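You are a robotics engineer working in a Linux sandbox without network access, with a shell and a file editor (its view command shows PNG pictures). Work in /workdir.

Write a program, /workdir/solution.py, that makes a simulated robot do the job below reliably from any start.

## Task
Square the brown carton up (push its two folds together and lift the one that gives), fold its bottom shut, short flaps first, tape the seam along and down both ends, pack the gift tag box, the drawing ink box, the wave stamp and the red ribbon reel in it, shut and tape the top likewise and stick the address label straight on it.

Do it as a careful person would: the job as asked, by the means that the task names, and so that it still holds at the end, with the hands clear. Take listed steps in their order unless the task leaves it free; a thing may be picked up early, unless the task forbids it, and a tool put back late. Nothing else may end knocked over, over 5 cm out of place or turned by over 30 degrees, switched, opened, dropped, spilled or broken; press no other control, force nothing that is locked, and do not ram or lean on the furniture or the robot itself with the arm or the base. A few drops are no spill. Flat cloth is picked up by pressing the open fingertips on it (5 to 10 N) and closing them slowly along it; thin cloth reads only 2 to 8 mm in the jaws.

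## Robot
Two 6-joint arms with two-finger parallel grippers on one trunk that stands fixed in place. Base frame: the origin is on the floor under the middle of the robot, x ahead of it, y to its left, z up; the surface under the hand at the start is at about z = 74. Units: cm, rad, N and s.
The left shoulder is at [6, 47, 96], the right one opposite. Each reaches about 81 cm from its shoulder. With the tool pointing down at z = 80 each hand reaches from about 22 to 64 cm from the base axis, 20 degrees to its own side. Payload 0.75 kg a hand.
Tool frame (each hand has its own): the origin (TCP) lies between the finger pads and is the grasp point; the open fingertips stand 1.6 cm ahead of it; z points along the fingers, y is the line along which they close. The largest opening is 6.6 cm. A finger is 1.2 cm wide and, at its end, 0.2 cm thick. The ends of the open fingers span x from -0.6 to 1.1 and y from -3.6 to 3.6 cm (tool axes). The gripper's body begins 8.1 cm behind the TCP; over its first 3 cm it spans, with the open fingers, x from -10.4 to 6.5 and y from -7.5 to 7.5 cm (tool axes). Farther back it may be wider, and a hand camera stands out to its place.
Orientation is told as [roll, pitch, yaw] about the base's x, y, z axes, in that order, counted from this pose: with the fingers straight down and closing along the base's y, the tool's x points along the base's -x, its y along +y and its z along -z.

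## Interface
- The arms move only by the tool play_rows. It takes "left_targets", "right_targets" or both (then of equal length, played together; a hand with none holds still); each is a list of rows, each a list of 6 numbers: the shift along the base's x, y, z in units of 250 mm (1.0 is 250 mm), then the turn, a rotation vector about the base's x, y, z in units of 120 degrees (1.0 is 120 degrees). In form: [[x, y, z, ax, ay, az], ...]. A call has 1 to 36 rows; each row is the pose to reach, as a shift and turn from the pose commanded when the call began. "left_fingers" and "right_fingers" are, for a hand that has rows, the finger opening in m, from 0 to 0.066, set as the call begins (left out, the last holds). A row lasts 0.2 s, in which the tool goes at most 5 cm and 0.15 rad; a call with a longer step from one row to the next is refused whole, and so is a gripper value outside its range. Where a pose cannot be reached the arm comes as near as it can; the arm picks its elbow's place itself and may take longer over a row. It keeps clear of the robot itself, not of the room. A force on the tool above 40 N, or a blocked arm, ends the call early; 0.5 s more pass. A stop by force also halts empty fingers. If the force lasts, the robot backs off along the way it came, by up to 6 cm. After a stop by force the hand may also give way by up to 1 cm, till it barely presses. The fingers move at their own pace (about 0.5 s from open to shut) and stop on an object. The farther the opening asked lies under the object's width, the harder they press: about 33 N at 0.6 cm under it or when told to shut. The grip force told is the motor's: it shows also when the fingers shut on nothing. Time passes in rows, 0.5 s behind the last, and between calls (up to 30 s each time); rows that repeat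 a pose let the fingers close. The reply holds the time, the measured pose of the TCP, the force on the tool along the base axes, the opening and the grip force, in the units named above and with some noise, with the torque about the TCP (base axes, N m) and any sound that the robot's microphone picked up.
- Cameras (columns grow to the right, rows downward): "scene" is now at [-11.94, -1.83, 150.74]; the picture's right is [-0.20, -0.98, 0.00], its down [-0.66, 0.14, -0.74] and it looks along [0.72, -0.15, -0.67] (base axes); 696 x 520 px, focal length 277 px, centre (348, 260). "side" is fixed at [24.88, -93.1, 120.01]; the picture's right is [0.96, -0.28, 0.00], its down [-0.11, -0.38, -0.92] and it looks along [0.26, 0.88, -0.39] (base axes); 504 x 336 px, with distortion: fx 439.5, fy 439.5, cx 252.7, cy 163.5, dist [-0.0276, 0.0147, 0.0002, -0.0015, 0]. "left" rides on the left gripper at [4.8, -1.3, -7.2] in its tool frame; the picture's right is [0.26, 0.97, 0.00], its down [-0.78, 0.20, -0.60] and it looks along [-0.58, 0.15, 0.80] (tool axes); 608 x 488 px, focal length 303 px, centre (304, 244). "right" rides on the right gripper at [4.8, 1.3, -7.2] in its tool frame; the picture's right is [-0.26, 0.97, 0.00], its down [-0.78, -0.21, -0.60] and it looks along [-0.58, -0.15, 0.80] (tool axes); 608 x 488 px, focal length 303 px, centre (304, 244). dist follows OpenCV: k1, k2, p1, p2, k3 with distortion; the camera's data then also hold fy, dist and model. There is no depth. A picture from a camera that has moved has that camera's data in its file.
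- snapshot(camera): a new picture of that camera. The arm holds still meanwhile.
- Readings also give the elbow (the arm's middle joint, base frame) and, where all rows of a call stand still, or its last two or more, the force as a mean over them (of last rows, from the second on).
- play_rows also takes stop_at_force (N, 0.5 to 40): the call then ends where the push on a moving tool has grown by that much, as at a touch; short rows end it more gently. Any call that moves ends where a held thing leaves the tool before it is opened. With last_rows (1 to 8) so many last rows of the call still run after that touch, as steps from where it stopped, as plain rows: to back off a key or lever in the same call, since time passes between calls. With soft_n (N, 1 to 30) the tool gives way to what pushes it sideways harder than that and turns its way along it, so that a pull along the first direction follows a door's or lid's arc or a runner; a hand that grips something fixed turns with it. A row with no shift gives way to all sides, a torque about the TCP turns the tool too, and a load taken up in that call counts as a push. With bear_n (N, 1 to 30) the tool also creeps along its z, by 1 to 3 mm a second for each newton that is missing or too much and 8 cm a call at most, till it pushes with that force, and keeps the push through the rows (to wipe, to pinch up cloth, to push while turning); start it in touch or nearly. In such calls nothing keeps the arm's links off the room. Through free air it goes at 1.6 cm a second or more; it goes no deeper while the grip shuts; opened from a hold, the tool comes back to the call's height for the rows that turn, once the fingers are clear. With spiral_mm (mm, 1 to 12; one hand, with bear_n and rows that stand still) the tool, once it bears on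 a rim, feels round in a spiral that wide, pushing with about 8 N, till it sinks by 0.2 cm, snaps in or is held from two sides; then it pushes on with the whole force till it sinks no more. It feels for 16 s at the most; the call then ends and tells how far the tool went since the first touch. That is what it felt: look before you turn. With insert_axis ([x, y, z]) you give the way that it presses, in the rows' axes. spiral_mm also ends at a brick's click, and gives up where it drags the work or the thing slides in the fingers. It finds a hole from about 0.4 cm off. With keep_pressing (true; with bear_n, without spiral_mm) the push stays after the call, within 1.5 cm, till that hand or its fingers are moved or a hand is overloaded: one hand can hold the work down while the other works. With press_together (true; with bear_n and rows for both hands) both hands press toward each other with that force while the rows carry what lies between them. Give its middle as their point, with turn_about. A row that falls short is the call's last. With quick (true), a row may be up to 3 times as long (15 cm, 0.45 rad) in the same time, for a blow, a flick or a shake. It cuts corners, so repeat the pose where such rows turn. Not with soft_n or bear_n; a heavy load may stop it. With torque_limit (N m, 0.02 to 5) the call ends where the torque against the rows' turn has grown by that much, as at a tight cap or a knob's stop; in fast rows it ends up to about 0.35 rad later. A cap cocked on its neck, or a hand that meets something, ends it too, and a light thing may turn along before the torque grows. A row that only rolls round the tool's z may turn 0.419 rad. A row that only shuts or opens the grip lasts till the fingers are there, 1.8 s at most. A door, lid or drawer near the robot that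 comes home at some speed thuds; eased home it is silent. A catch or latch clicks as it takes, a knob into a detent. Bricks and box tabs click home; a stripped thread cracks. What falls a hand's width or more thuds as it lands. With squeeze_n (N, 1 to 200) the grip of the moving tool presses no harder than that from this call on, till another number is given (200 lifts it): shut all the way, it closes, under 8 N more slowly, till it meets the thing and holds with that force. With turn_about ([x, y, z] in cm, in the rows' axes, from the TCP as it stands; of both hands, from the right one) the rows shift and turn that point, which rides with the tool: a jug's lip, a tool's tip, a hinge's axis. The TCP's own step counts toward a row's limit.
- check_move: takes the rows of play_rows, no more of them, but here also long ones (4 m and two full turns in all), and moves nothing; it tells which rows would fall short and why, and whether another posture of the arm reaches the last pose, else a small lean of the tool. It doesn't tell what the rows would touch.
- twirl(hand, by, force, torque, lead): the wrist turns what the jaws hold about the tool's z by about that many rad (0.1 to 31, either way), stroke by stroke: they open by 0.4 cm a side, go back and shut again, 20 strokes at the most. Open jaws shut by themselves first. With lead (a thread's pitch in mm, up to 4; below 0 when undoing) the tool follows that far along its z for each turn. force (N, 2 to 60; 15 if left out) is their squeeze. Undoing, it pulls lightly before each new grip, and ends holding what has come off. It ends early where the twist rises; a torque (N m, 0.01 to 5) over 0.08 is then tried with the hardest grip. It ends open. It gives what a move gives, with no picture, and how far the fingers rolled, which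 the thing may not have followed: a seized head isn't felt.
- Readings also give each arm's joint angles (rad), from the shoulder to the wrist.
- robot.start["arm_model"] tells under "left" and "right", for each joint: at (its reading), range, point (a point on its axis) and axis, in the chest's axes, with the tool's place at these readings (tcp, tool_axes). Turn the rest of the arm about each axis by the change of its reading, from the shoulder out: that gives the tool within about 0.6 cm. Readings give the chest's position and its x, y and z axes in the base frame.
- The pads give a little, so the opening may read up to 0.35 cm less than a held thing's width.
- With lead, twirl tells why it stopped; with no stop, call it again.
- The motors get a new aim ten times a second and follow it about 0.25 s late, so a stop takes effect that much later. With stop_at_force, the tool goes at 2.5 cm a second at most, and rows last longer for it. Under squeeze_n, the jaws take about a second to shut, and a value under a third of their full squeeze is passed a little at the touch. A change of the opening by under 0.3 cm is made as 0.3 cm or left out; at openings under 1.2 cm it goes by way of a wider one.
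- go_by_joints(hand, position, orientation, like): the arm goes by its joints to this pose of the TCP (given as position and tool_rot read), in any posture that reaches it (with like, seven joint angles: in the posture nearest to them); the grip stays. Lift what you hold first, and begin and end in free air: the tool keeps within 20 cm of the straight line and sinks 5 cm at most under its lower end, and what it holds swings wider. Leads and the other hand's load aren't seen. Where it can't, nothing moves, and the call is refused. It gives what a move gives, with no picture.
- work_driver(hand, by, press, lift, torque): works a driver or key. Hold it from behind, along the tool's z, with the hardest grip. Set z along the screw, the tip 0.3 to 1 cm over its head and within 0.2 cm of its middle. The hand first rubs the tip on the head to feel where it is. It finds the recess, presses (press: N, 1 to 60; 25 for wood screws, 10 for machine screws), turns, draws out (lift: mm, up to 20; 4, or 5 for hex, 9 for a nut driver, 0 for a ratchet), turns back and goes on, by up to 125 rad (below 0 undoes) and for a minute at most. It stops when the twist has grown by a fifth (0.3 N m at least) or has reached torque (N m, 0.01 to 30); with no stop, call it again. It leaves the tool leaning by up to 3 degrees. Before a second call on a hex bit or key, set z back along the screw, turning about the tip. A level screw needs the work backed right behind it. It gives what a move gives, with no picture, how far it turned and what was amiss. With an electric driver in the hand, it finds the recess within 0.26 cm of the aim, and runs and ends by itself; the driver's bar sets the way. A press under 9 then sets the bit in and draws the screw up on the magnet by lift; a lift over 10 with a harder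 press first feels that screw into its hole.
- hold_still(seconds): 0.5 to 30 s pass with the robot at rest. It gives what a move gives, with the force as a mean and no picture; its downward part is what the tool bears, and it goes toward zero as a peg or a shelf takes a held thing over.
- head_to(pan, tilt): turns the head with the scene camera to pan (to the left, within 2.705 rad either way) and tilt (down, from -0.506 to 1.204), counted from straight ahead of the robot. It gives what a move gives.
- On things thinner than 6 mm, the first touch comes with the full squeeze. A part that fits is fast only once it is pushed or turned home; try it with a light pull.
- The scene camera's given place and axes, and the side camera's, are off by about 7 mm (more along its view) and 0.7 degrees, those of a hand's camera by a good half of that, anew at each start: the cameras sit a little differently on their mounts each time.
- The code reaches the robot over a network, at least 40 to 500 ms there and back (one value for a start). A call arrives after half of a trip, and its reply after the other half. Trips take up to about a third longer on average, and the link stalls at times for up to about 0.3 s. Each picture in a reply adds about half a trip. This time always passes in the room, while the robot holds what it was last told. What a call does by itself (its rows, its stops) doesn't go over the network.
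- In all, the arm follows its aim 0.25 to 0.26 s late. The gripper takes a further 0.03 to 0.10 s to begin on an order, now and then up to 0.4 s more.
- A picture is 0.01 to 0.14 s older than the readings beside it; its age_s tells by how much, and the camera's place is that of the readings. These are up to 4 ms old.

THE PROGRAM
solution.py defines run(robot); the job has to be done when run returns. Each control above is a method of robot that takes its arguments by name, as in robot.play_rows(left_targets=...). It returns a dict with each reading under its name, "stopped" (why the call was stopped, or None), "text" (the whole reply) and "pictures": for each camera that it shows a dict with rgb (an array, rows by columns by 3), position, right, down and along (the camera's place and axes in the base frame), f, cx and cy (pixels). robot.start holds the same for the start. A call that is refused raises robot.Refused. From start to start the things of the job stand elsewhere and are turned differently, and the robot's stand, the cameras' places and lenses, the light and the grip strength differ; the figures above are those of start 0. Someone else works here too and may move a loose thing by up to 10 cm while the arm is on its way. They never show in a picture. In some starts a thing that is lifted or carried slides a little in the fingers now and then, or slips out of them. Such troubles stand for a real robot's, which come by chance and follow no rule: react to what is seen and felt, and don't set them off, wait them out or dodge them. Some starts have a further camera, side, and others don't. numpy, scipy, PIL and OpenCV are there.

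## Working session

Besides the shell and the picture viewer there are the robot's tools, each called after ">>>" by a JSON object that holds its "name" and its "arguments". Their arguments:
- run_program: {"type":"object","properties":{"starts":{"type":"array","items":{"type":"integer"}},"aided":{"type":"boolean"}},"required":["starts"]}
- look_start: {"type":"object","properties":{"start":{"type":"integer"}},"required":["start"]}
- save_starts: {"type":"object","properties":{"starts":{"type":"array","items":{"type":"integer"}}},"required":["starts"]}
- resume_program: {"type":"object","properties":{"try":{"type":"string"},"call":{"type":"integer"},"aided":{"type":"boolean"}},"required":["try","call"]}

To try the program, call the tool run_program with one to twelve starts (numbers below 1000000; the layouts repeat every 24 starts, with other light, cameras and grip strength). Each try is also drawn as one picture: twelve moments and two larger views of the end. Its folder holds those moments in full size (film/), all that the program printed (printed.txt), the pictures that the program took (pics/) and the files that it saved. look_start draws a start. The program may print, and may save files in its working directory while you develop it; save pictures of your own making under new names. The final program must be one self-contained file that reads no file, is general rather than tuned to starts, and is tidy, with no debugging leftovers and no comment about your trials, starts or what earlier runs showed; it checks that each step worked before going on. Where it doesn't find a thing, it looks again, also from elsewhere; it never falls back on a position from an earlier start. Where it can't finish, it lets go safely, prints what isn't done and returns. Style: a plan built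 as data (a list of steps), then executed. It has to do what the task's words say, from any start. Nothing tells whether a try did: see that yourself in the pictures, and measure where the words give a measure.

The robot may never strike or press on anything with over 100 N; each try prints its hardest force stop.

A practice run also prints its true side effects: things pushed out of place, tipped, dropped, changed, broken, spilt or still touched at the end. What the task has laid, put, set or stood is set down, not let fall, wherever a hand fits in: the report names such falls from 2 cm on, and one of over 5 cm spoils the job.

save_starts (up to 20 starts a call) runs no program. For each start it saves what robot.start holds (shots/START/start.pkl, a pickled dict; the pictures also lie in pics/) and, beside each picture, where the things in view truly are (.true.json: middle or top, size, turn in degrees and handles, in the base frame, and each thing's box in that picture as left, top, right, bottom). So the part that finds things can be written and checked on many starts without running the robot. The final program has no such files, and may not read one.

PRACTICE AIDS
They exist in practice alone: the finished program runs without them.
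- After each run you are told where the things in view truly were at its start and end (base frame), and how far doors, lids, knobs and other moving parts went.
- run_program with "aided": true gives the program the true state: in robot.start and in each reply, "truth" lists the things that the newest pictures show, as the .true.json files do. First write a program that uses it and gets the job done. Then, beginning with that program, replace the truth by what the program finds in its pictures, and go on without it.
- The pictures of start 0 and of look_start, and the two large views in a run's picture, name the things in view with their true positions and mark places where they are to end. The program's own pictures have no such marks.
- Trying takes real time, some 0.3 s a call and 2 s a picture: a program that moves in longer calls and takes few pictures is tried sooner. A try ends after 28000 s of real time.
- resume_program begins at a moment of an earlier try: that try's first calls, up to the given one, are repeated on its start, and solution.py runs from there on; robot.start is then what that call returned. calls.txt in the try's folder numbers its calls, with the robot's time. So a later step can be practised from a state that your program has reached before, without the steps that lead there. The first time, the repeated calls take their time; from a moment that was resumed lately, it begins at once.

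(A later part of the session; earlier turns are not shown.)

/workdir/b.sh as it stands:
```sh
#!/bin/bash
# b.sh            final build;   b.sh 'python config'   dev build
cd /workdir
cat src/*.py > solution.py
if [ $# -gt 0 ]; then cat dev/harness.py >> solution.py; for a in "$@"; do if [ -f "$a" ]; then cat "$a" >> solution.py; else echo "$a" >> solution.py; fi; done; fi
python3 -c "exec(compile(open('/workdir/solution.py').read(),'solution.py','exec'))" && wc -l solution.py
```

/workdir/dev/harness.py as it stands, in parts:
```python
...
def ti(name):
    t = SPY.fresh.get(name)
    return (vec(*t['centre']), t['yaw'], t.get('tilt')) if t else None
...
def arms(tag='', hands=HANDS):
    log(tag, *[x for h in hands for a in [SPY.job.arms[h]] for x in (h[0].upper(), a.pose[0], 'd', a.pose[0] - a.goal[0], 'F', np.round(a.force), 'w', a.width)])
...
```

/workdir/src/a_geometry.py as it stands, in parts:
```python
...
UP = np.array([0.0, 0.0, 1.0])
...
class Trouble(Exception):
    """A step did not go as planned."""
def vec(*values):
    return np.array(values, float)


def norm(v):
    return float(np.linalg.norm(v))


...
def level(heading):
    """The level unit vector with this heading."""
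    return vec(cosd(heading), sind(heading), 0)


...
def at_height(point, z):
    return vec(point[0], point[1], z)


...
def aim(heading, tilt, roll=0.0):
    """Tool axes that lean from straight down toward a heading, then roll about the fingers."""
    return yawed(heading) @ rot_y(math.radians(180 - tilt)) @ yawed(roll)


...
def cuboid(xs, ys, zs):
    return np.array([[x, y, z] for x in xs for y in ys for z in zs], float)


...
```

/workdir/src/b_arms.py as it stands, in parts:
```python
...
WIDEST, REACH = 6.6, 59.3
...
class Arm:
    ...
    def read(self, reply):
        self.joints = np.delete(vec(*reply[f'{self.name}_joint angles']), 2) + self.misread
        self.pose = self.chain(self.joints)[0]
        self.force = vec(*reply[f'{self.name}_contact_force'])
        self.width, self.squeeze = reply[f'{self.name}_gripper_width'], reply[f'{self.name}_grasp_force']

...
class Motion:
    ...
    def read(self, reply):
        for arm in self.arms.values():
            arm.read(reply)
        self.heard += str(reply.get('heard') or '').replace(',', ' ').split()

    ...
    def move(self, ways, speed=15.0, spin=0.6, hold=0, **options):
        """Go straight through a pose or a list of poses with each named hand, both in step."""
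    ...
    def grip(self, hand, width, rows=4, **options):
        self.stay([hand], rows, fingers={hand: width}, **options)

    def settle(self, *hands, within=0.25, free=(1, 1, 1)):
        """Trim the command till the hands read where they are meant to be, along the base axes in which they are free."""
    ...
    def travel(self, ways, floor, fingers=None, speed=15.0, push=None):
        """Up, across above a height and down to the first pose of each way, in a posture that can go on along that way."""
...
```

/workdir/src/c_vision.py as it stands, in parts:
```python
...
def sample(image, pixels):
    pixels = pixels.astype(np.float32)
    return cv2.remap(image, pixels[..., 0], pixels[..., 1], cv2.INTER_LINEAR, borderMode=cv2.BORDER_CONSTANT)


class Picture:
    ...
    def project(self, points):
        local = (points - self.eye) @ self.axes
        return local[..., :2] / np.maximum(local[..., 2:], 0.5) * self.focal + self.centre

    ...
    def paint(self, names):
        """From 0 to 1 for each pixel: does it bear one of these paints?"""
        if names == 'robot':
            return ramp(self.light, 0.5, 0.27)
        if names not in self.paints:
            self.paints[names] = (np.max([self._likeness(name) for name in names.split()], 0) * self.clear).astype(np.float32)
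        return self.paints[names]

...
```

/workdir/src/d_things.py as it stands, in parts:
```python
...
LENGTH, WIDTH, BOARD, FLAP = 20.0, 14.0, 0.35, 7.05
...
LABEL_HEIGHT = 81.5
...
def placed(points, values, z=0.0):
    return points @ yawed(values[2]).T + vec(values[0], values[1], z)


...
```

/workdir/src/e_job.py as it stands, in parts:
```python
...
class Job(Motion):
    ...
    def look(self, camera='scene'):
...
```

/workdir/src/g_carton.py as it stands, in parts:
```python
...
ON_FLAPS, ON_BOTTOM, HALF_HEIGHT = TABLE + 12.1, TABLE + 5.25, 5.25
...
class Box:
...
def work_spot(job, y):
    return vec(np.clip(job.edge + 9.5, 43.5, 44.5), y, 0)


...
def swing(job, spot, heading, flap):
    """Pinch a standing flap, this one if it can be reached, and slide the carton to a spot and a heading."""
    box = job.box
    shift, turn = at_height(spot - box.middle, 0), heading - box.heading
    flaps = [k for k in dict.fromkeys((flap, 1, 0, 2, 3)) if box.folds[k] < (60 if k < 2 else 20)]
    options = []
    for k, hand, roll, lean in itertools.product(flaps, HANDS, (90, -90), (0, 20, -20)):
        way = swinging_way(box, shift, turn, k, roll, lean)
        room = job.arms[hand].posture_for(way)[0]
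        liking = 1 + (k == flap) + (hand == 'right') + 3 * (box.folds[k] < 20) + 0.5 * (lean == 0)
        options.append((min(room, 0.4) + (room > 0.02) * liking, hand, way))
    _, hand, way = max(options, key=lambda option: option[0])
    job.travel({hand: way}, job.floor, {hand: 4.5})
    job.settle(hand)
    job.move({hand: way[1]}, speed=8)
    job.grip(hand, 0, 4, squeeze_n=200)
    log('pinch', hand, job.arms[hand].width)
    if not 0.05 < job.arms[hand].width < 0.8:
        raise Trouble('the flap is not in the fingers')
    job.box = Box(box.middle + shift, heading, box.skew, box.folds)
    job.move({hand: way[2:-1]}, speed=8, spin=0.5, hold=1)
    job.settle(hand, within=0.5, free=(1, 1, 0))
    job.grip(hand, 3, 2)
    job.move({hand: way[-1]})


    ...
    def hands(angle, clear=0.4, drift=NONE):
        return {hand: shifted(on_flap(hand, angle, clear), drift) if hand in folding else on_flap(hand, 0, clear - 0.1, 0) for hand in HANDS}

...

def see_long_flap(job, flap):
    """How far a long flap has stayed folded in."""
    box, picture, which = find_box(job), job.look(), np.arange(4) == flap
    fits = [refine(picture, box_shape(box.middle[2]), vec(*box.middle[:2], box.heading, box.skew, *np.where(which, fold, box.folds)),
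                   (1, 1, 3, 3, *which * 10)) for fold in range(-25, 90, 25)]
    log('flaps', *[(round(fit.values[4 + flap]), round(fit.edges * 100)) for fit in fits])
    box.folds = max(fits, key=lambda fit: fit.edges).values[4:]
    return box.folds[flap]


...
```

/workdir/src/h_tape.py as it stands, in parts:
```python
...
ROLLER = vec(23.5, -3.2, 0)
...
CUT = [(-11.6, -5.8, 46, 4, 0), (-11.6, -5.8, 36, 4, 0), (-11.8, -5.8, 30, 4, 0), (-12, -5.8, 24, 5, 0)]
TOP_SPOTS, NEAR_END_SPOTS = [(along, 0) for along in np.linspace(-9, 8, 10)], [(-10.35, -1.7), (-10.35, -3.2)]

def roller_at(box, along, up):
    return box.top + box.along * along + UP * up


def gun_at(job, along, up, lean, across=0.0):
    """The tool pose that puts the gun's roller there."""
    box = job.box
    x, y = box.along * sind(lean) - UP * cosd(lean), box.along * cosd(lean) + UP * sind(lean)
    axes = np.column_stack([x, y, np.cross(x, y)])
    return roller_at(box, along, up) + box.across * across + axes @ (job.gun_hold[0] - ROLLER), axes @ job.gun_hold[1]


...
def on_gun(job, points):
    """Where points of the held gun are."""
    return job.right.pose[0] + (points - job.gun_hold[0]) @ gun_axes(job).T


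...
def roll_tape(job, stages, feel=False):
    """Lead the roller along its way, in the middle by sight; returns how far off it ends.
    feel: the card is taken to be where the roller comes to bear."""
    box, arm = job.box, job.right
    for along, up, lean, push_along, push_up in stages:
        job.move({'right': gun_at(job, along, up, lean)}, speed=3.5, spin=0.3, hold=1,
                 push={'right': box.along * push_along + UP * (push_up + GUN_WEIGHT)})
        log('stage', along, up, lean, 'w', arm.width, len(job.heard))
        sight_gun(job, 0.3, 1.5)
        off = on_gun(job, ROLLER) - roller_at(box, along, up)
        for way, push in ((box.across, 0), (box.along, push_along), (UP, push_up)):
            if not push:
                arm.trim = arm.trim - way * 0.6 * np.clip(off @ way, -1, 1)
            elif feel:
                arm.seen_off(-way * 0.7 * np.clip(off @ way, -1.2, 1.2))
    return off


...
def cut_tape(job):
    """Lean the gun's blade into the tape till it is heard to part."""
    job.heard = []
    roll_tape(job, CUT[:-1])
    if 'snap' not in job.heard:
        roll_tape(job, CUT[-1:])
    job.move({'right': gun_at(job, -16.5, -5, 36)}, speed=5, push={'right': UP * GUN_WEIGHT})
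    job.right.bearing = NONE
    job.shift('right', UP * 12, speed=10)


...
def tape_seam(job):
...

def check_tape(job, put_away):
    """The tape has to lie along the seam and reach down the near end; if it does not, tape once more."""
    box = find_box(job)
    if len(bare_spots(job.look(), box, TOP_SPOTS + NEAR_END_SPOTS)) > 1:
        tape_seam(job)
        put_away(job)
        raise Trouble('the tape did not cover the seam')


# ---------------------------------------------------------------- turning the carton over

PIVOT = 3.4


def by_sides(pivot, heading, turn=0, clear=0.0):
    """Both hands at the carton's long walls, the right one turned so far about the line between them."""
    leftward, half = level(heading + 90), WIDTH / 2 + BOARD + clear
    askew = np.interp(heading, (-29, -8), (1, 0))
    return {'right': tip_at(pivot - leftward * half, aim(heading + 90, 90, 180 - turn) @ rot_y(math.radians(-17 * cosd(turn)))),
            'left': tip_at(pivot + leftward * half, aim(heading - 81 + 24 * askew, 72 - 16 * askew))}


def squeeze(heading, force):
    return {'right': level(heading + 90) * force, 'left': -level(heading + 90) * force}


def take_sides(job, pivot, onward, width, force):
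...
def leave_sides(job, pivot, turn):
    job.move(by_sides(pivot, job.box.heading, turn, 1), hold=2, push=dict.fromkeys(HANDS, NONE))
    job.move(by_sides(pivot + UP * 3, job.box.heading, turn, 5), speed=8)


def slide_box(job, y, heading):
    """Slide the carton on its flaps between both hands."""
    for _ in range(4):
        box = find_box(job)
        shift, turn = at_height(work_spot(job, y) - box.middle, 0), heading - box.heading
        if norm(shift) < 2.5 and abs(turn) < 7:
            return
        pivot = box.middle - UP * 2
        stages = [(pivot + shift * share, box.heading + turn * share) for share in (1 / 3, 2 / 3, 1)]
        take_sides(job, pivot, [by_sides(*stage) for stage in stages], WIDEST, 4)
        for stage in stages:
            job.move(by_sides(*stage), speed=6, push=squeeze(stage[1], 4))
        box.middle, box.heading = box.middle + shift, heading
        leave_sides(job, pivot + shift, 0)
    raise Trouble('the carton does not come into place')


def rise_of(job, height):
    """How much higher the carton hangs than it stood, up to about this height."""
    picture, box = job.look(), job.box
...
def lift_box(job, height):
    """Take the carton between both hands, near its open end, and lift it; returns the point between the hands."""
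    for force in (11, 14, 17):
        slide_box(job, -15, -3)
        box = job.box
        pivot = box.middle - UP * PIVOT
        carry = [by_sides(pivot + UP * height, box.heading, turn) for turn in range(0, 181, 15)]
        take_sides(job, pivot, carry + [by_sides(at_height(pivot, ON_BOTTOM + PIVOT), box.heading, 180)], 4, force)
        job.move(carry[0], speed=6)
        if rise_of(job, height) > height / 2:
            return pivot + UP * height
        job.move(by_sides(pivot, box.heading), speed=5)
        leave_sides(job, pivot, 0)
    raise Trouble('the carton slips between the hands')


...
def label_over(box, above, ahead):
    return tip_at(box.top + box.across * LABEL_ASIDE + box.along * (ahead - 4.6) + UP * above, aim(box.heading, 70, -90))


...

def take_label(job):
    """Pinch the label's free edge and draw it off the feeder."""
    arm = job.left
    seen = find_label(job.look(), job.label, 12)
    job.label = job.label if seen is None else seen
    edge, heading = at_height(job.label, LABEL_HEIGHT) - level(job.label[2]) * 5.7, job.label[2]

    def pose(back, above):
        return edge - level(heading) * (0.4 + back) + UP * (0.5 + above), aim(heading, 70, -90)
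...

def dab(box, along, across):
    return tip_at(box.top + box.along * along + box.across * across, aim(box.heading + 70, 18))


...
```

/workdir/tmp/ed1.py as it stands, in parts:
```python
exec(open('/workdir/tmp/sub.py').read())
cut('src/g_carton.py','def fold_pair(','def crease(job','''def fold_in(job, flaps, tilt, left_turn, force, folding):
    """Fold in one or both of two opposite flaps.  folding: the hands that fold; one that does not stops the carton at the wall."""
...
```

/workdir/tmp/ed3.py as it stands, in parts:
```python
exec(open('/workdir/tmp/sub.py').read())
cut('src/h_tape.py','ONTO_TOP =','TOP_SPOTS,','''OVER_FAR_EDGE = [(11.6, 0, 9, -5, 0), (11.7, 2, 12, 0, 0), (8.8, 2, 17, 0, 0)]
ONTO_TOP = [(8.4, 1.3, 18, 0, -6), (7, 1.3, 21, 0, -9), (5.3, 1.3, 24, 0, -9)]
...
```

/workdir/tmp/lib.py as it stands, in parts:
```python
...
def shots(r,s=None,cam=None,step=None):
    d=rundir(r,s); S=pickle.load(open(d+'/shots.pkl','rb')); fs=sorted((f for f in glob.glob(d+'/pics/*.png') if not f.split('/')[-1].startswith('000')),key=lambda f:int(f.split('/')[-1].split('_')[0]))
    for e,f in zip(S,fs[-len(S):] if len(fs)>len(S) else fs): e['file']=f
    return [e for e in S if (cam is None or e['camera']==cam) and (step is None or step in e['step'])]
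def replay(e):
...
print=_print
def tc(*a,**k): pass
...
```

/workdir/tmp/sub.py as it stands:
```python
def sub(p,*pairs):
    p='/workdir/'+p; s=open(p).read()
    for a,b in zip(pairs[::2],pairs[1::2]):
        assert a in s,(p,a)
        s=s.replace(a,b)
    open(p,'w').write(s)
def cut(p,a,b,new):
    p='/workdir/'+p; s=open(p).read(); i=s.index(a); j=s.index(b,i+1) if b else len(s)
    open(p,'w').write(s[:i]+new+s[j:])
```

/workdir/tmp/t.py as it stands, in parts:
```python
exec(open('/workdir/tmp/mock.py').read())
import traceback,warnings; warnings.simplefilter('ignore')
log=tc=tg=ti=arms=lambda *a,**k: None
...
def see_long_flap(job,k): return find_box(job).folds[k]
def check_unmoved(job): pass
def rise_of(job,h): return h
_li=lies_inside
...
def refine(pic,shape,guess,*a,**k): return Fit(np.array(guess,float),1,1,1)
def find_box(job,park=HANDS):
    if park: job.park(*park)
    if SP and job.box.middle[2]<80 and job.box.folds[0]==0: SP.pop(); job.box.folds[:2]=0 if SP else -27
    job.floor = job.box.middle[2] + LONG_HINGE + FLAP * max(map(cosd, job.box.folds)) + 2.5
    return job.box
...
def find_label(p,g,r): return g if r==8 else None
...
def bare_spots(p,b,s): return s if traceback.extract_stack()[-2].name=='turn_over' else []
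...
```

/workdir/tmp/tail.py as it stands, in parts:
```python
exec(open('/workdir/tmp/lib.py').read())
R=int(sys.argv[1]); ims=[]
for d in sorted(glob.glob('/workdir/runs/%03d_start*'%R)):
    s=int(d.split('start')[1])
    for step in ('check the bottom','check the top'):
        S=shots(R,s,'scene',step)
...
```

```bash
cd /workdir; cp -r src dev/old/src_0045; cat > tmp/e1.py <<'EOF'
import sys; sys.path.insert(0,'/workdir/tmp')
from sub import *
cut('src/h_tape.py','def take_label(job):','def dab(',
'''def is_on_feeder(job, picture):
    sheet = placed(cuboid(np.arange(-5, 5.1, 0.5), np.arange(-3, 3.1, 0.5), (0,)), job.label, LABEL_HEIGHT)
    log('white', sample(picture.paint('white'), picture.project(sheet)[None]).mean() * 100, ti('address label'))
    return sample(picture.paint('white'), picture.project(sheet)[None]).mean() > 0.25


def take_label(job):
    """Pinch the label's free edge and peel it off the feeder."""
    arm = job.left
    seen = find_label(job.look(), job.label, 12)
    job.label = job.label if seen is None else seen
    edge, heading = at_height(job.label, LABEL_HEIGHT) - level(job.label[2]) * 5.7, job.label[2]

    def pose(back, above):
        return edge - level(heading) * (0.4 + back) + UP * (1.1 + above), aim(heading, 70, -90)

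    job.travel({'left': [pose(6, 1.4), pose(0, 0), pose(11, 14), label_over(job.box, 10, 1.5)]}, job.floor, {'left': 3})
    for back, above, slack in ((6, 1.4, 2.5), (3, 0, 1)):
        job.move({'left': pose(back, above)}, speed=6)
        job.settle('left')
        fit = refine(job.look('left'), sheet_shape, vec(*edge, heading, 0, 0), (2, 2, 1, 6, 4, 4), slack=slack, on_dark=True)
        log('label', fit.values - vec(*edge, heading, 0, 0), fit.edges, fit.fill, fit.shown, ti('address label'))
        if not fit.good:
            raise Trouble('the label is not to be seen from the hand')
        edge, heading = fit.values[:3], fit.values[3]
    for back, above in ((0, 0), (0.3, 0.3), (0.6, 0.3)):
        job.move({'left': pose(back, above)}, speed=4)
        job.settle('left', within=0.15)
        job.grip('left', 0, 5, squeeze_n=200)
        arms('pinch', ['left'])
        if arm.width < 0.12:
            break
        job.grip('left', 3)
    else:
        job.move({'left': pose(6, 1.4)}, speed=6)
        raise Trouble('more than the label is in the fingers')
    job.move({'left': [pose(7.4, 5.2), pose(11, 7)]}, speed=4)
    job.move({'left': pose(11, 14)}, speed=6)
    if is_on_feeder(job, job.look('left')):
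        raise Trouble('the label is still on the feeder')


''')
sub('src/h_tape.py',
"TOP_SPOTS, NEAR_END_SPOTS = [(along, 0) for along in np.linspace(-9, 8, 10)], [(-10.35, -1.7), (-10.35, -3.2)]",
"""# Behind the near end, the scene camera takes the gun to be this much farther to the right than it is.
NEAR_END_PARALLAX = 0.9
TOP_SPOTS = [(along, 0) for along in np.linspace(-9, 8, 10)]""",
"""        job.move({'right': gun_at(job, along, up, lean)}, speed=3.5, spin=0.3, hold=1,""",
"""        aside = -NEAR_END_PARALLAX * (along < -11)
        job.move({'right': gun_at(job, along, up, lean, aside)}, speed=3.5, spin=0.3, hold=1,""",
"""        off = on_gun(job, ROLLER) - roller_at(box, along, up)
""","""        off = on_gun(job, ROLLER) - roller_at(box, along, up) - box.across * aside
""",
"gun_at(job, -16.5, -5, 36)", "gun_at(job, -16.5, -5, 36, -NEAR_END_PARALLAX)",
)
cut('src/h_tape.py','def check_tape(','# ---------------------------------------------------------------- turning the carton over',
'''def check_tape(job, put_away):
    """The tape has to lie along the seam and reach down the near end; if it does not, tape once more."""
    for depth in (5.0, 3.2, 3.2):
        box, picture = find_box(job), job.look()
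        near_end = [(-LENGTH / 2 - BOARD, -depth + above) for above in (0, 0.7, 1.5)]
        if len(bare_spots(picture, box, TOP_SPOTS)) <= 1 and len(bare_spots(picture, box, near_end)) <= 1:
            return
        tape_seam(job)
        put_away(job)
    raise Trouble('the tape did not cover the seam')


''')
cut('src/h_tape.py','def slide_box(','def rise_of(',
'''def slide_box(job, y, heading):
    """Slide the carton on its flaps between both hands."""
    for force, slack in ((4, 2.5), (7, 2.5), (9, 3.5), (9, 4.5), (12, 4.5), (12, 4.5)):
        box = find_box(job)
        shift, turn = at_height(work_spot(job, y) - box.middle, 0), heading - box.heading
        if norm(shift) < slack and abs(turn) < 7:
            return
        pivot = box.middle - UP * 2
        stages = [(pivot + shift * share, box.heading + turn * share) for share in (1 / 3, 2 / 3, 1)]
        take_sides(job, pivot, [by_sides(*stage) for stage in stages], WIDEST, force)
        for stage in stages:
            job.move(by_sides(*stage), speed=6, push=squeeze(stage[1], force))
        arms('slid'); tc('', True)
        box.middle, box.heading = box.middle + shift, heading
        leave_sides(job, pivot + shift, 0)
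    raise Trouble('the carton does not come into place')


''')
sub('src/h_tape.py',
"""        pivot = box.middle - UP * PIVOT
        carry = [by_sides(pivot + UP * height, box.heading, turn) for turn in range(0, 181, 15)]
        take_sides(job, pivot, carry + [by_sides(at_height(pivot, ON_BOTTOM + PIVOT), box.heading, 180)], 4, force)
        job.move(carry[0], speed=6)
        if rise_of(job, height) > height / 2:
            return pivot + UP * height
""","""        pivot = box.middle - UP * PIVOT
        high = at_height(work_spot(job, -15), pivot[2] + height)
        carry = [by_sides(pivot + UP * height, box.heading)] + [by_sides(high, box.heading, turn) for turn in range(0, 181, 15)]
        take_sides(job, pivot, carry + [by_sides(at_height(high, ON_BOTTOM + PIVOT), box.heading, 180)], 4, force)
        job.move(carry[0], speed=6)
        if rise_of(job, height) > height / 2:
            job.move(carry[1], speed=6)
            return high
""")
sub('src/g_carton.py',
"""    see_long_flap(job, flap)
    for enough""","""    if job.box.heading > -50:
        see_long_flap(job, flap)
    for enough""",
"""        options.append((min(room, 0.4) + (room > 0.02) * liking, hand, way))
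    _, hand, way = max(options, key=lambda option: option[0])
    job.travel({hand: way}, job.floor, {hand: 4.5})""",
"""        options.append((min(room, 0.4) + (room > 0.02) * liking, hand, way, 6.2 if box.folds[k] < 20 else 4.5))
    _, hand, way, opening = max(options, key=lambda option: option[0])
    job.travel({hand: way}, job.floor, {hand: opening})""")
EOF
python3 tmp/e1.py && ./b.sh "EXTRA=inspect"; cat tmp/t.py | head -60; cat tmp/lib.py
```

```text
2645 solution.py
exec(open('/workdir/tmp/mock.py').read())
import traceback,warnings; warnings.simplefilter('ignore')
log=tc=tg=ti=arms=lambda *a,**k: None
def touch_table(job,p): job.move(p)
Motion.feel=lambda s,p: (s.move(p),dict.fromkeys(p,0.))[1]
Arm.force=property(lambda s:vec(0,0,20),lambda s,v:None)
def look_closely(job,h,g): return g.place.copy()
def see_long_flap(job,k): return find_box(job).folds[k]
def check_unmoved(job): pass
def rise_of(job,h): return h
_li=lies_inside
def lies_inside(job,g):
    try: _li(job,g)
    except AttributeError: pass
    return True
def wall_angle(job,*a):
    job.tube[3]=next(A); job.floor = max(LOW_FLOOR, TABLE + WIDTH * sind(min(job.tube[3], 90)) + 4); return job.tube[3]
def refine(pic,shape,guess,*a,**k): return Fit(np.array(guess,float),1,1,1)
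def find_box(job,park=HANDS):
    if park: job.park(*park)
    if SP and job.box.middle[2]<80 and job.box.folds[0]==0: SP.pop(); job.box.folds[:2]=0 if SP else -27
    job.floor = job.box.middle[2] + LONG_HINGE + FLAP * max(map(cosd, job.box.folds)) + 2.5
    return job.box
def stands(job): job.park(); return job.box is not None
def find_gun(p,g,r): return g
def find_label(p,g,r): return g if r==8 else None
def find_goods(p,goods,g,r): return g.copy()
def sight_gun(job,*t): job.gun_hold=(vec(4.7,0,0),aim(0,BETA,180)); return 3
def bare_spots(p,b,s): return s if traceback.extract_stack()[-2].name=='turn_over' else []
class H(list):
    def __contains__(s,x): return True
Job.heard=property(lambda s:H(),lambda s,v:None)
for st,edge,hd,BETA in ((0,28,18,42),(21,35,18,52),(16,23,12,58),(22,28,24,36),(2,30,18,45),(16,28,18,45)):
    job,m=mockjob(st); job.edge=edge; job.tube=vec(max(42.5,edge+8.5)-1,-15.5,hd,2,TABLE); A=iter((90,90,90,90)); SP=[1,1,1]
    job.gun_home=job.gun; job.gun=vec(edge+12,-63,0)
    for g,(x,y) in zip(job.goods,shelf_spots(job)): g.place=vec(x,y,heading_of(vec(x,y,0)-job.right.shoulder),TABLE)
    print(st,job.label)
    for p in PLAN[6:]:
        m.width=lambda h,w:max(w,next(g for g in GOODS if g.name==p[2]).size[1] if p[1] is pack else 2.1 if p[1] in (tape_seam,park_gun,return_gun,check_tape) and h=='right' else .3 if p[1] in (turn_round,fold_long_flap,fold_short_flaps,stand_up) else 0)
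        m.least=9; t0=m.t; m.clear=9; L=job.label; m.blocks=[(L[:3]+level(L[2])*2.6,6,6,81.45),(L[:3],5.7,3.8,81.5)]
        try:
            p[1](job,*p[2:])
            if m.clear<1.5 and p[1] is not take_label: print('    FEEDER',p[0],round(m.clear,1),m.cwhere)
            if m.least<.12: print('    ',p[0],round(m.least,2),m.where)
        except Trouble as e: print(edge,hd,p[0],e,[f.name+':'+str(f.lineno) for f in traceback.extract_tb(e.__traceback__)][1:]); break
    else: print('ok',m.t,m.gbj,m.calls)
import glob,json,pickle,time,sys
for f in sorted(glob.glob('/workdir/src/*.py')): exec(compile(open(f).read(),f,'exec'))
np.set_printoptions(precision=2,suppress=True,linewidth=170)
def load(png):
    j=json.load(open(png[:-4]+'.json')); j['rgb']=cv2.imread(png)[...,::-1]; return j
def truth(s):
    T={}
    for f in glob.glob(f'/workdir/shots/{s}/pics/*.true.json'):
        t=json.load(open(f))
        for e in (t if isinstance(t,list) else t.get('things',t)): T[e['name']]=e
    return T
def draw(pic,parts,sc=3,pad=12,size=None,im=None,text=''):
    px=np.vstack([pic.project(p) for _,p in parts]); lo=np.floor(px.min(0)-pad).astype(int); hi=np.ceil(px.max(0)+pad).astype(int)
    if size:
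        m=(lo+hi)//2; r=int((hi-lo).max()/2); lo=m-r; hi=m+r; sc=size/(2*r)
    src=(pic.rgb if im is None else np.dstack([im*255]*3))[...,::-1]
    M=np.float32([[sc,0,(-lo[0])*sc],[0,sc,(-lo[1])*sc]]); o=cv2.warpAffine(np.ascontiguousarray(src),M,(size,size) if size else tuple(((hi-lo)*sc).astype(int)),flags=cv2.INTER_CUBIC)
    o=(255*(o.clip(0,255)/255)**.75).astype(np.uint8)
    for n,rows in outline_samples(pic,parts).items():
        P=px[rows[:,0].astype(int)]*(1-rows[:,2:3])+px[rows[:,1].astype(int)]*rows[:,2:3]
        for p in P: cv2.circle(o,tuple(((p-lo)*sc).round().astype(int).tolist()),0 if size and size<200 else 1,(255,0,255),-1)
    cv2.putText(o,text,(2,11),0,.38,(0,255,255),1)
    return o
def grid(ims,n,f='/workdir/tmp/m.png'):
    h=max(i.shape[0] for i in ims); w=max(i.shape[1] for i in ims)
    ims=[np.pad(i,((0,h-i.shape[0]),(0,w-i.shape[1]),(0,0))) for i in ims]; ims+=[ims[0]*0]*(-len(ims)%n)
    cv2.imwrite(f,np.vstack([np.hstack(ims[i:i+n]) for i in range(0,len(ims),n)]))
exec(open('/workdir/dev/harness.py').read())
def rundir(r,s=None):
    L=sorted(glob.glob('/workdir/runs/%s_start%s'%('*' if r=='l' else '%03d'%int(r),'*' if s is None else s)))
    return L[-1]
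def shots(r,s=None,cam=None,step=None):
    d=rundir(r,s); S=pickle.load(open(d+'/shots.pkl','rb')); fs=sorted((f for f in glob.glob(d+'/pics/*.png') if not f.split('/')[-1].startswith('000')),key=lambda f:int(f.split('/')[-1].split('_')[0]))
    for e,f in zip(S,fs[-len(S):] if len(fs)>len(S) else fs): e['file']=f
    return [e for e in S if (cam is None or e['camera']==cam) and (step is None or step in e['step'])]
def replay(e):
    class Rb:
        def snapshot(s,camera):
            return dict(e.get('reply',{}),pictures={camera:dict(e['raw'],rgb=cv2.imread(e['file'])[...,::-1])})
    job=object.__new__(Job); job.__dict__.update(thaw(e['job'])); job.left,job.right=job.arms['left'],job.arms['right']; job.robot=Rb()
    if 'scene' not in job.mounts:
        job.mounts=dict.fromkeys(('scene',*HANDS),np.zeros(6))
        for a in job.arms.values(): a.misread=np.zeros(6)
    return job,job.look(e['camera'])
print=_print
def tc(*a,**k): pass
def log(*a): print(*[np.round(x,1) if isinstance(x,(float,np.ndarray)) else x for x in a])
np.set_printoptions(precision=2)
```

```bash
cd /workdir; cat > tmp/ct.py <<'EOF'
exec(open('/workdir/tmp/lib.py').read())
run=int(sys.argv[1])
for d in sorted(glob.glob('/workdir/runs/%03d_start*'%run)):
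    s=int(d.split('start')[1])
    S=[e for e in shots(run,s,'scene') if 'check the' in e['step'] and 'tape' in e['step']]
    last=None
    for i,e in enumerate(S):
        if i and S[i-1]['step']==e['step'] and e['n']==S[i-1]['n']+1 and (i<2 or S[i-2]['step']!=e['step'] or e['n']-S[i-2]['n']>2):
            job,p=replay(e); box=job.box
            if job.right.load is not None: continue
            out=[]
            log=lambda *a: out.append(a[1:])
            a=bare_spots(p,box,TOP_SPOTS); b=bare_spots(p,box,[(-10.35,-z) for z in (1.7,2.5,3.2,3.5,4.3,5.0,5.7,6.5)])
            print(s,e['step'][10:13],round(e['t']),len(a),out[1])
EOF
python3 tmp/ct.py 88; sed -i 's/^def check_unmoved(job): pass/def check_unmoved(job): pass\ndef is_on_feeder(job,p): return False/' tmp/t.py; python3 tmp/t.py
```

```text
0 bot 816 0 (-32, -27, -28, -28, -25, -24, -22, -10)
0 top 1519 0 (-22, -21, -20, -20, -18, -18, -17, -16)
1 bot 746 0 (-29, -28, -27, -27, -28, -27, -22, -6)
1 top 1354 0 (-36, -34, -31, -30, -27, -21, -19, -15)
10 bot 753 0 (-38, -36, -35, -34, -32, -33, -30, -8)
12 bot 795 0 (-56, -53, -52, -52, -52, -50, -39, -15)
16 bot 767 0 (-34, -31, -31, -33, -15, -2, 1, 2)
16 top 1457 0 (-18, -20, -21, -21, -19, -18, -17, -16)
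2 bot 608 0 (-39, -39, -38, -38, -36, -37, -32, -11)
2 top 1269 0 (-28, -29, -26, -26, -20, -16, -15, -15)
3 bot 747 0 (-33, -37, -34, -33, -35, -34, -25, -8)
3 top 1337 0 (-23, -23, -19, -19, -18, -15, -15, -14)
4 bot 744 0 (-3, 0, 0, 0, 0, 0, 1, 1)
4 bot 921 0 (-3, 0, -1, -1, 0, 0, 1, 1)
4 bot 1084 0 (-4, 0, 0, 1, 0, 1, 1, 2)
4 bot 1246 0 (-4, 0, 2, 2, 0, 0, -1, 1)
5 bot 697 0 (-46, -42, -42, -42, -41, -40, -33, -13)
5 top 1376 0 (-52, -58, -55, -55, -51, -50, -49, -42)
6 bot 706 0 (0, 0, 0, 0, 0, 0, 0, 0)
6 bot 862 0 (-31, -31, -31, -31, -31, -31, -28, -11)
6 top 1454 0 (-27, -26, -25, -25, -22, -20, -17, -15)
7 bot 739 0 (-35, -35, -34, -32, -33, -33, -29, -13)
7 top 1597 0 (-28, -26, -24, -23, -19, -17, -17, -15)
8 bot 666 0 (-34, -36, -33, -33, -34, -35, -30, -11)
0 [63.5  6.5  1.  81.5]
ok 882.7999999999996 2 474
21 [69.1 14.1  4.  81.5]
ok 884.1999999999996 2 474
16 [ 53.5  11.9 -14.   81.5]
    FEEDER turn the carton over 0.9 ('left', [46.0, -3.0, 85.0])
ok 909.8999999999994 2 491
22 [ 61.2  11.7 -26.   81.5]
ok 884.1999999999995 2 474
2 [58.8  2.6  7.  81.5]
     lay the label on the top 0.12 ('left', 6, [41.0, -12.0, 95.0], 53.1)
ok 885.4999999999995 0 471
16 [ 53.5  11.9 -14.   81.5]
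    FEEDER turn the carton over 0.9 ('left', [46.0, -3.0, 85.0])
ok 884.7999999999996 2 474
```

>>> {"name": "run_program", "arguments": {"starts": [9,11,13,14,15,17,18,19,20,21,22,23], "aided": true}}

```text
start 9: the program ran to its end; ended at 1602 s after 1053 calls; force stops 0; side effects: none; picture: runs/091_start9/film.png
truly, at the start (base frame, cm): brown carton middle [48.0, -14.0, 74.2], turned -90.0 degrees; gift tag box middle [38.0, 5.5, 75.5], turned -86.0 degrees; brown carton inside top [43.5, -14.0, 81.3], turned -90.0 degrees; drawing ink box middle [36.0, 16.8, 76.7], turned -38.0 degrees; wave stamp middle [50.5, 2.0, 75.3], turned 99.0 degrees; red ribbon reel middle [48.4, 10.6, 75.2], turned 56.0 degrees; address label middle [60.5, 9.0, 81.5], turned -90.0 degrees; brown carton back bottom flap middle [39.4, -28.0, 75.1], turned to 0.0 degrees (shut 90.0, open 0.0); brown carton back wall middle [48.0, -28.0, 75.1], turned to 178.0 degrees (shut 90.0, open 0.0); brown carton back top flap middle [56.6, -28.0, 75.1], turned to 0.0 degrees (shut 90.0, open 0.0); brown carton front bottom flap middle [39.4, -14.0, 74.2], turned to 0.0 degrees (shut 90.0, open 0.0); brown carton left bottom flap middle [39.8, -11.0, 74.8], turned to 0.0 degrees (shut 90.0, open 0.0); brown carton left wall middle [48.0, -11.0, 74.8], turned to 2.0 degrees (shut 90.0, open 0.0); brown carton front top flap middle [56.6, -14.0, 74.2], turned to 0.0 degrees (shut 90.0, open 0.0); brown carton left top flap middle [56.2, -11.0, 74.8], turned to 0.0 degrees (shut 90.0, open 0.0); blue tape gun middle [51.4, -49.3, 76.9], turned 5.0 degrees
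truly, at the end (base frame, cm): brown carton middle [46.8, -9.3, 79.2], turned -33.0 degrees; gift tag box middle [36.7, -13.1, 76.2], turned 59.0 degrees; brown carton inside top [42.9, -15.3, 74.8], turned -33.0 degrees; drawing ink box middle [45.1, -12.1, 77.1], turned -33.0 degrees; wave stamp middle [46.6, -20.3, 76.1], turned -124.0 degrees; red ribbon reel middle [41.2, -18.0, 75.5], turned -176.0 degrees; address label middle [44.1, -13.5, 84.5], turned -124.0 degrees; blue tape gun middle [51.1, -49.3, 76.9], turned 5.0 degrees; brown carton back wall middle [39.3, -21.6, 79.2], turned to 92.1 degrees (shut 90.0, open 0.0); brown carton back top flap middle [41.3, -18.6, 84.3], turned to 89.8 degrees (shut 90.0, open 0.0); brown carton right top flap middle [48.5, -19.2, 83.9], turned to 90.0 degrees (shut 90.0, open 0.0); brown carton right wall middle [51.6, -21.0, 79.2], turned to 87.9 degrees (shut 90.0, open 0.0); brown carton left top flap middle [37.6, -11.7, 83.9], turned to 90.0 degrees (shut 90.0, open 0.0); brown carton left wall middle [34.5, -9.9, 79.2], turned to 87.9 degrees (shut 90.0, open 0.0); brown carton back bottom flap middle [41.3, -18.6, 74.2], turned to 90.0 degrees (shut 90.0, open 0.0)
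truly, parts that move: brown carton back bottom flap turns from 90 (shut) to 0 (open) degrees: 0 at the start, -2.1 to 90.4 on the way, 90 at the end; brown carton back wall turns from 90 (shut) to 0 (open) degrees: 178 at the start, 45 to 178 on the way, 92.1 at the end; brown carton back top flap turns from 90 (shut) to 0 (open) degrees: 0 at the start, -62.8 to 90.4 on the way, 89.8 at the end; brown carton front bottom flap turns from 90 (shut) to 0 (open) degrees: 0 at the start, 0 to 90.4 on the way, 90 at the end; brown carton left bottom flap turns from 90 (shut) to 0 (open) degrees: 0 at the start, 0 to 149.7 on the way, 89.7 at the end; brown carton left wall turns from 90 (shut) to 0 (open) degrees: 2 at the start, 2 to 135 on the way, 87.9 at the end; brown carton front top flap turns from 90 (shut) to 0 (open) degrees: 0 at the start, -65.3 to 90.4 on the way, 90.3 at the end; brown carton left top flap turns from 90 (shut) to 0 (open) degrees: 0 at the start, 0 to 148.7 on the way, 90 at the end
Trouble in "fold the far long bottom flap": the flap is not in the fingers
Trouble in "tape the top": stopped in row 4 (right hand): the held thing left the tool; the commanded pose is 
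All steps are done.
pictures 202 last step: check the label with the hands clear 1053

start 11: the program ran to its end; ended at 2011 s after 1076 calls; force stops 0; side effects: none; picture: runs/091_start11/film.png
truly, at the start (base frame, cm): brown carton middle [45.2, -12.1, 74.2], turned -89.0 degrees; gift tag box middle [38.0, 5.5, 75.5], turned -86.0 degrees; brown carton inside top [40.8, -12.2, 81.3], turned -89.0 degrees; drawing ink box middle [35.9, 14.9, 76.7], turned -153.0 degrees; wave stamp middle [48.6, 5.9, 75.3], turned 8.0 degrees; red ribbon reel middle [45.7, 13.6, 75.2], turned 172.0 degrees; address label middle [60.5, 9.0, 81.5], turned -90.0 degrees; brown carton back wall middle [45.4, -26.1, 75.1], turned to 178.0 degrees (shut 90.0, open 0.0); brown carton back bottom flap middle [36.8, -26.2, 75.1], turned to 0.0 degrees (shut 90.0, open 0.0); brown carton right wall middle [45.4, -29.2, 74.4], turned to 2.0 degrees (shut 90.0, open 0.0); brown carton right bottom flap middle [37.2, -29.2, 74.4], turned to -0.0 degrees (shut 90.0, open 0.0); brown carton back top flap middle [54.0, -26.0, 75.1], turned to 0.0 degrees (shut 90.0, open 0.0); brown carton right top flap middle [53.7, -29.0, 74.4], turned to -0.0 degrees (shut 90.0, open 0.0); brown carton front bottom flap middle [36.6, -12.2, 74.2], turned to 0.0 degrees (shut 90.0, open 0.0); brown carton left wall middle [45.2, -9.1, 74.8], turned to 2.0 degrees (shut 90.0, open 0.0); brown carton left bottom flap middle [36.9, -9.2, 74.8], turned to 0.0 degrees (shut 90.0, open 0.0)
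truly, at the end (base frame, cm): brown carton middle [46.8, -9.6, 79.2], turned -33.0 degrees; gift tag box middle [37.1, -13.0, 76.2], turned 58.0 degrees; brown carton inside top [42.8, -15.6, 74.8], turned -33.0 degrees; drawing ink box middle [45.1, -12.4, 77.1], turned 147.0 degrees; wave stamp middle [45.8, -20.2, 76.1], turned 58.0 degrees; red ribbon reel middle [41.2, -18.3, 75.5], turned -7.0 degrees; address label middle [44.8, -13.7, 84.5], turned -124.0 degrees; blue tape gun middle [52.0, -49.3, 76.9], turned 9.0 degrees; brown carton back wall middle [39.2, -21.8, 79.2], turned to 91.8 degrees (shut 90.0, open 0.0); brown carton back top flap middle [41.2, -18.8, 84.3], turned to 90.2 degrees (shut 90.0, open 0.0); brown carton right top flap middle [48.5, -19.4, 83.9], turned to 90.6 degrees (shut 90.0, open 0.0); brown carton right wall middle [51.5, -21.3, 79.2], turned to 88.2 degrees (shut 90.0, open 0.0); brown carton left top flap middle [37.5, -12.0, 83.9], turned to 90.0 degrees (shut 90.0, open 0.0); brown carton left wall middle [34.5, -10.1, 79.2], turned to 88.2 degrees (shut 90.0, open 0.0); brown carton back bottom flap middle [41.2, -18.8, 74.2], turned to 90.0 degrees (shut 90.0, open 0.0)
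truly, parts that move: brown carton back wall turns from 90 (shut) to 0 (open) degrees: 178 at the start, 45 to 178 on the way, 91.8 at the end; brown carton back bottom flap turns from 90 (shut) to 0 (open) degrees: 0 at the start, -1.4 to 90.5 on the way, 90 at the end; brown carton right wall turns from 90 (shut) to 0 (open) degrees: 2 at the start, 2 to 135 on the way, 88.2 at the end; brown carton right bottom flap turns from 90 (shut) to 0 (open) degrees: -0 at the start, -0 to 153 on the way, 89.7 at the end; brown carton back top flap turns from 90 (shut) to 0 (open) degrees: 0 at the start, -63.9 to 90.4 on the way, 90.2 at the end; brown carton right top flap turns from 90 (shut) to 0 (open) degrees: -0 at the start, -5.7 to 153.2 on the way, 90.6 at the end; brown carton front bottom flap turns from 90 (shut) to 0 (open) degrees: 0 at the start, -0.6 to 90.4 on the way, 90 at the end; brown carton left wall turns from 90 (shut) to 0 (open) degrees: 2 at the start, 2 to 135 on the way, 88.2 at the end
Trouble in "move the tape gun aside": stopped in row 1 (right hand): the held thing left the tool; the command
Trouble in "move the other goods aside": stopped in row 2 (left hand): the held thing left the tool; the comma
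Trouble in "pack the gift tag box": stopped in row 4 (right hand): the held thing left the tool; the commanded
All steps are done.
pictures 207 last step: check the label with the hands clear 1076

start 13: the program ran to its end; ended at 1401 s after 1045 calls; force stops 0; side effects: none; picture: runs/091_start13/film.png
truly, at the start (base frame, cm): brown carton middle [48.0, -14.0, 74.2], turned -90.0 degrees; gift tag box middle [38.0, 5.5, 75.5], turned -86.0 degrees; brown carton inside top [43.5, -14.0, 81.3], turned -90.0 degrees; drawing ink box middle [35.8, 15.1, 76.7], turned -130.0 degrees; wave stamp middle [50.8, 0.7, 75.3], turned 8.0 degrees; red ribbon reel middle [51.4, 12.3, 75.2], turned 149.0 degrees; address label middle [60.5, 9.0, 81.5], turned -90.0 degrees; brown carton back bottom flap middle [39.4, -28.0, 75.1], turned to 0.0 degrees (shut 90.0, open 0.0); brown carton front bottom flap middle [39.4, -14.0, 74.2], turned to 0.0 degrees (shut 90.0, open 0.0); brown carton left bottom flap middle [39.8, -11.0, 74.8], turned to 0.0 degrees (shut 90.0, open 0.0); brown carton back wall middle [48.0, -28.0, 75.1], turned to 178.0 degrees (shut 90.0, open 0.0); brown carton left wall middle [48.0, -11.0, 74.8], turned to 2.0 degrees (shut 90.0, open 0.0); brown carton back top flap middle [56.6, -28.0, 75.1], turned to 0.0 degrees (shut 90.0, open 0.0); brown carton front top flap middle [56.6, -14.0, 74.2], turned to 0.0 degrees (shut 90.0, open 0.0); brown carton left top flap middle [56.2, -11.0, 74.8], turned to 0.0 degrees (shut 90.0, open 0.0); blue tape gun middle [51.4, -49.3, 76.9], turned 5.0 degrees
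truly, at the end (base frame, cm): brown carton middle [46.3, -8.1, 79.2], turned -32.0 degrees; gift tag box middle [36.5, -11.3, 76.2], turned 58.0 degrees; brown carton inside top [42.5, -14.1, 74.8], turned -32.0 degrees; drawing ink box middle [44.7, -10.7, 77.1], turned -122.0 degrees; wave stamp middle [46.4, -19.2, 76.1], turned -123.0 degrees; red ribbon reel middle [40.9, -16.7, 75.5], turned -47.0 degrees; address label middle [44.0, -12.0, 84.5], turned -123.0 degrees; blue tape gun middle [51.7, -49.6, 76.9], turned 10.0 degrees; brown carton back wall middle [38.9, -20.4, 79.2], turned to 91.2 degrees (shut 90.0, open 0.0); brown carton back top flap middle [40.8, -17.3, 84.3], turned to 90.1 degrees (shut 90.0, open 0.0); brown carton left top flap middle [37.0, -10.6, 83.9], turned to 90.0 degrees (shut 90.0, open 0.0); brown carton left wall middle [34.0, -8.8, 79.2], turned to 88.8 degrees (shut 90.0, open 0.0); brown carton right wall middle [51.2, -19.7, 79.2], turned to 88.8 degrees (shut 90.0, open 0.0); brown carton front top flap middle [44.4, -11.1, 84.3], turned to 90.3 degrees (shut 90.0, open 0.0)
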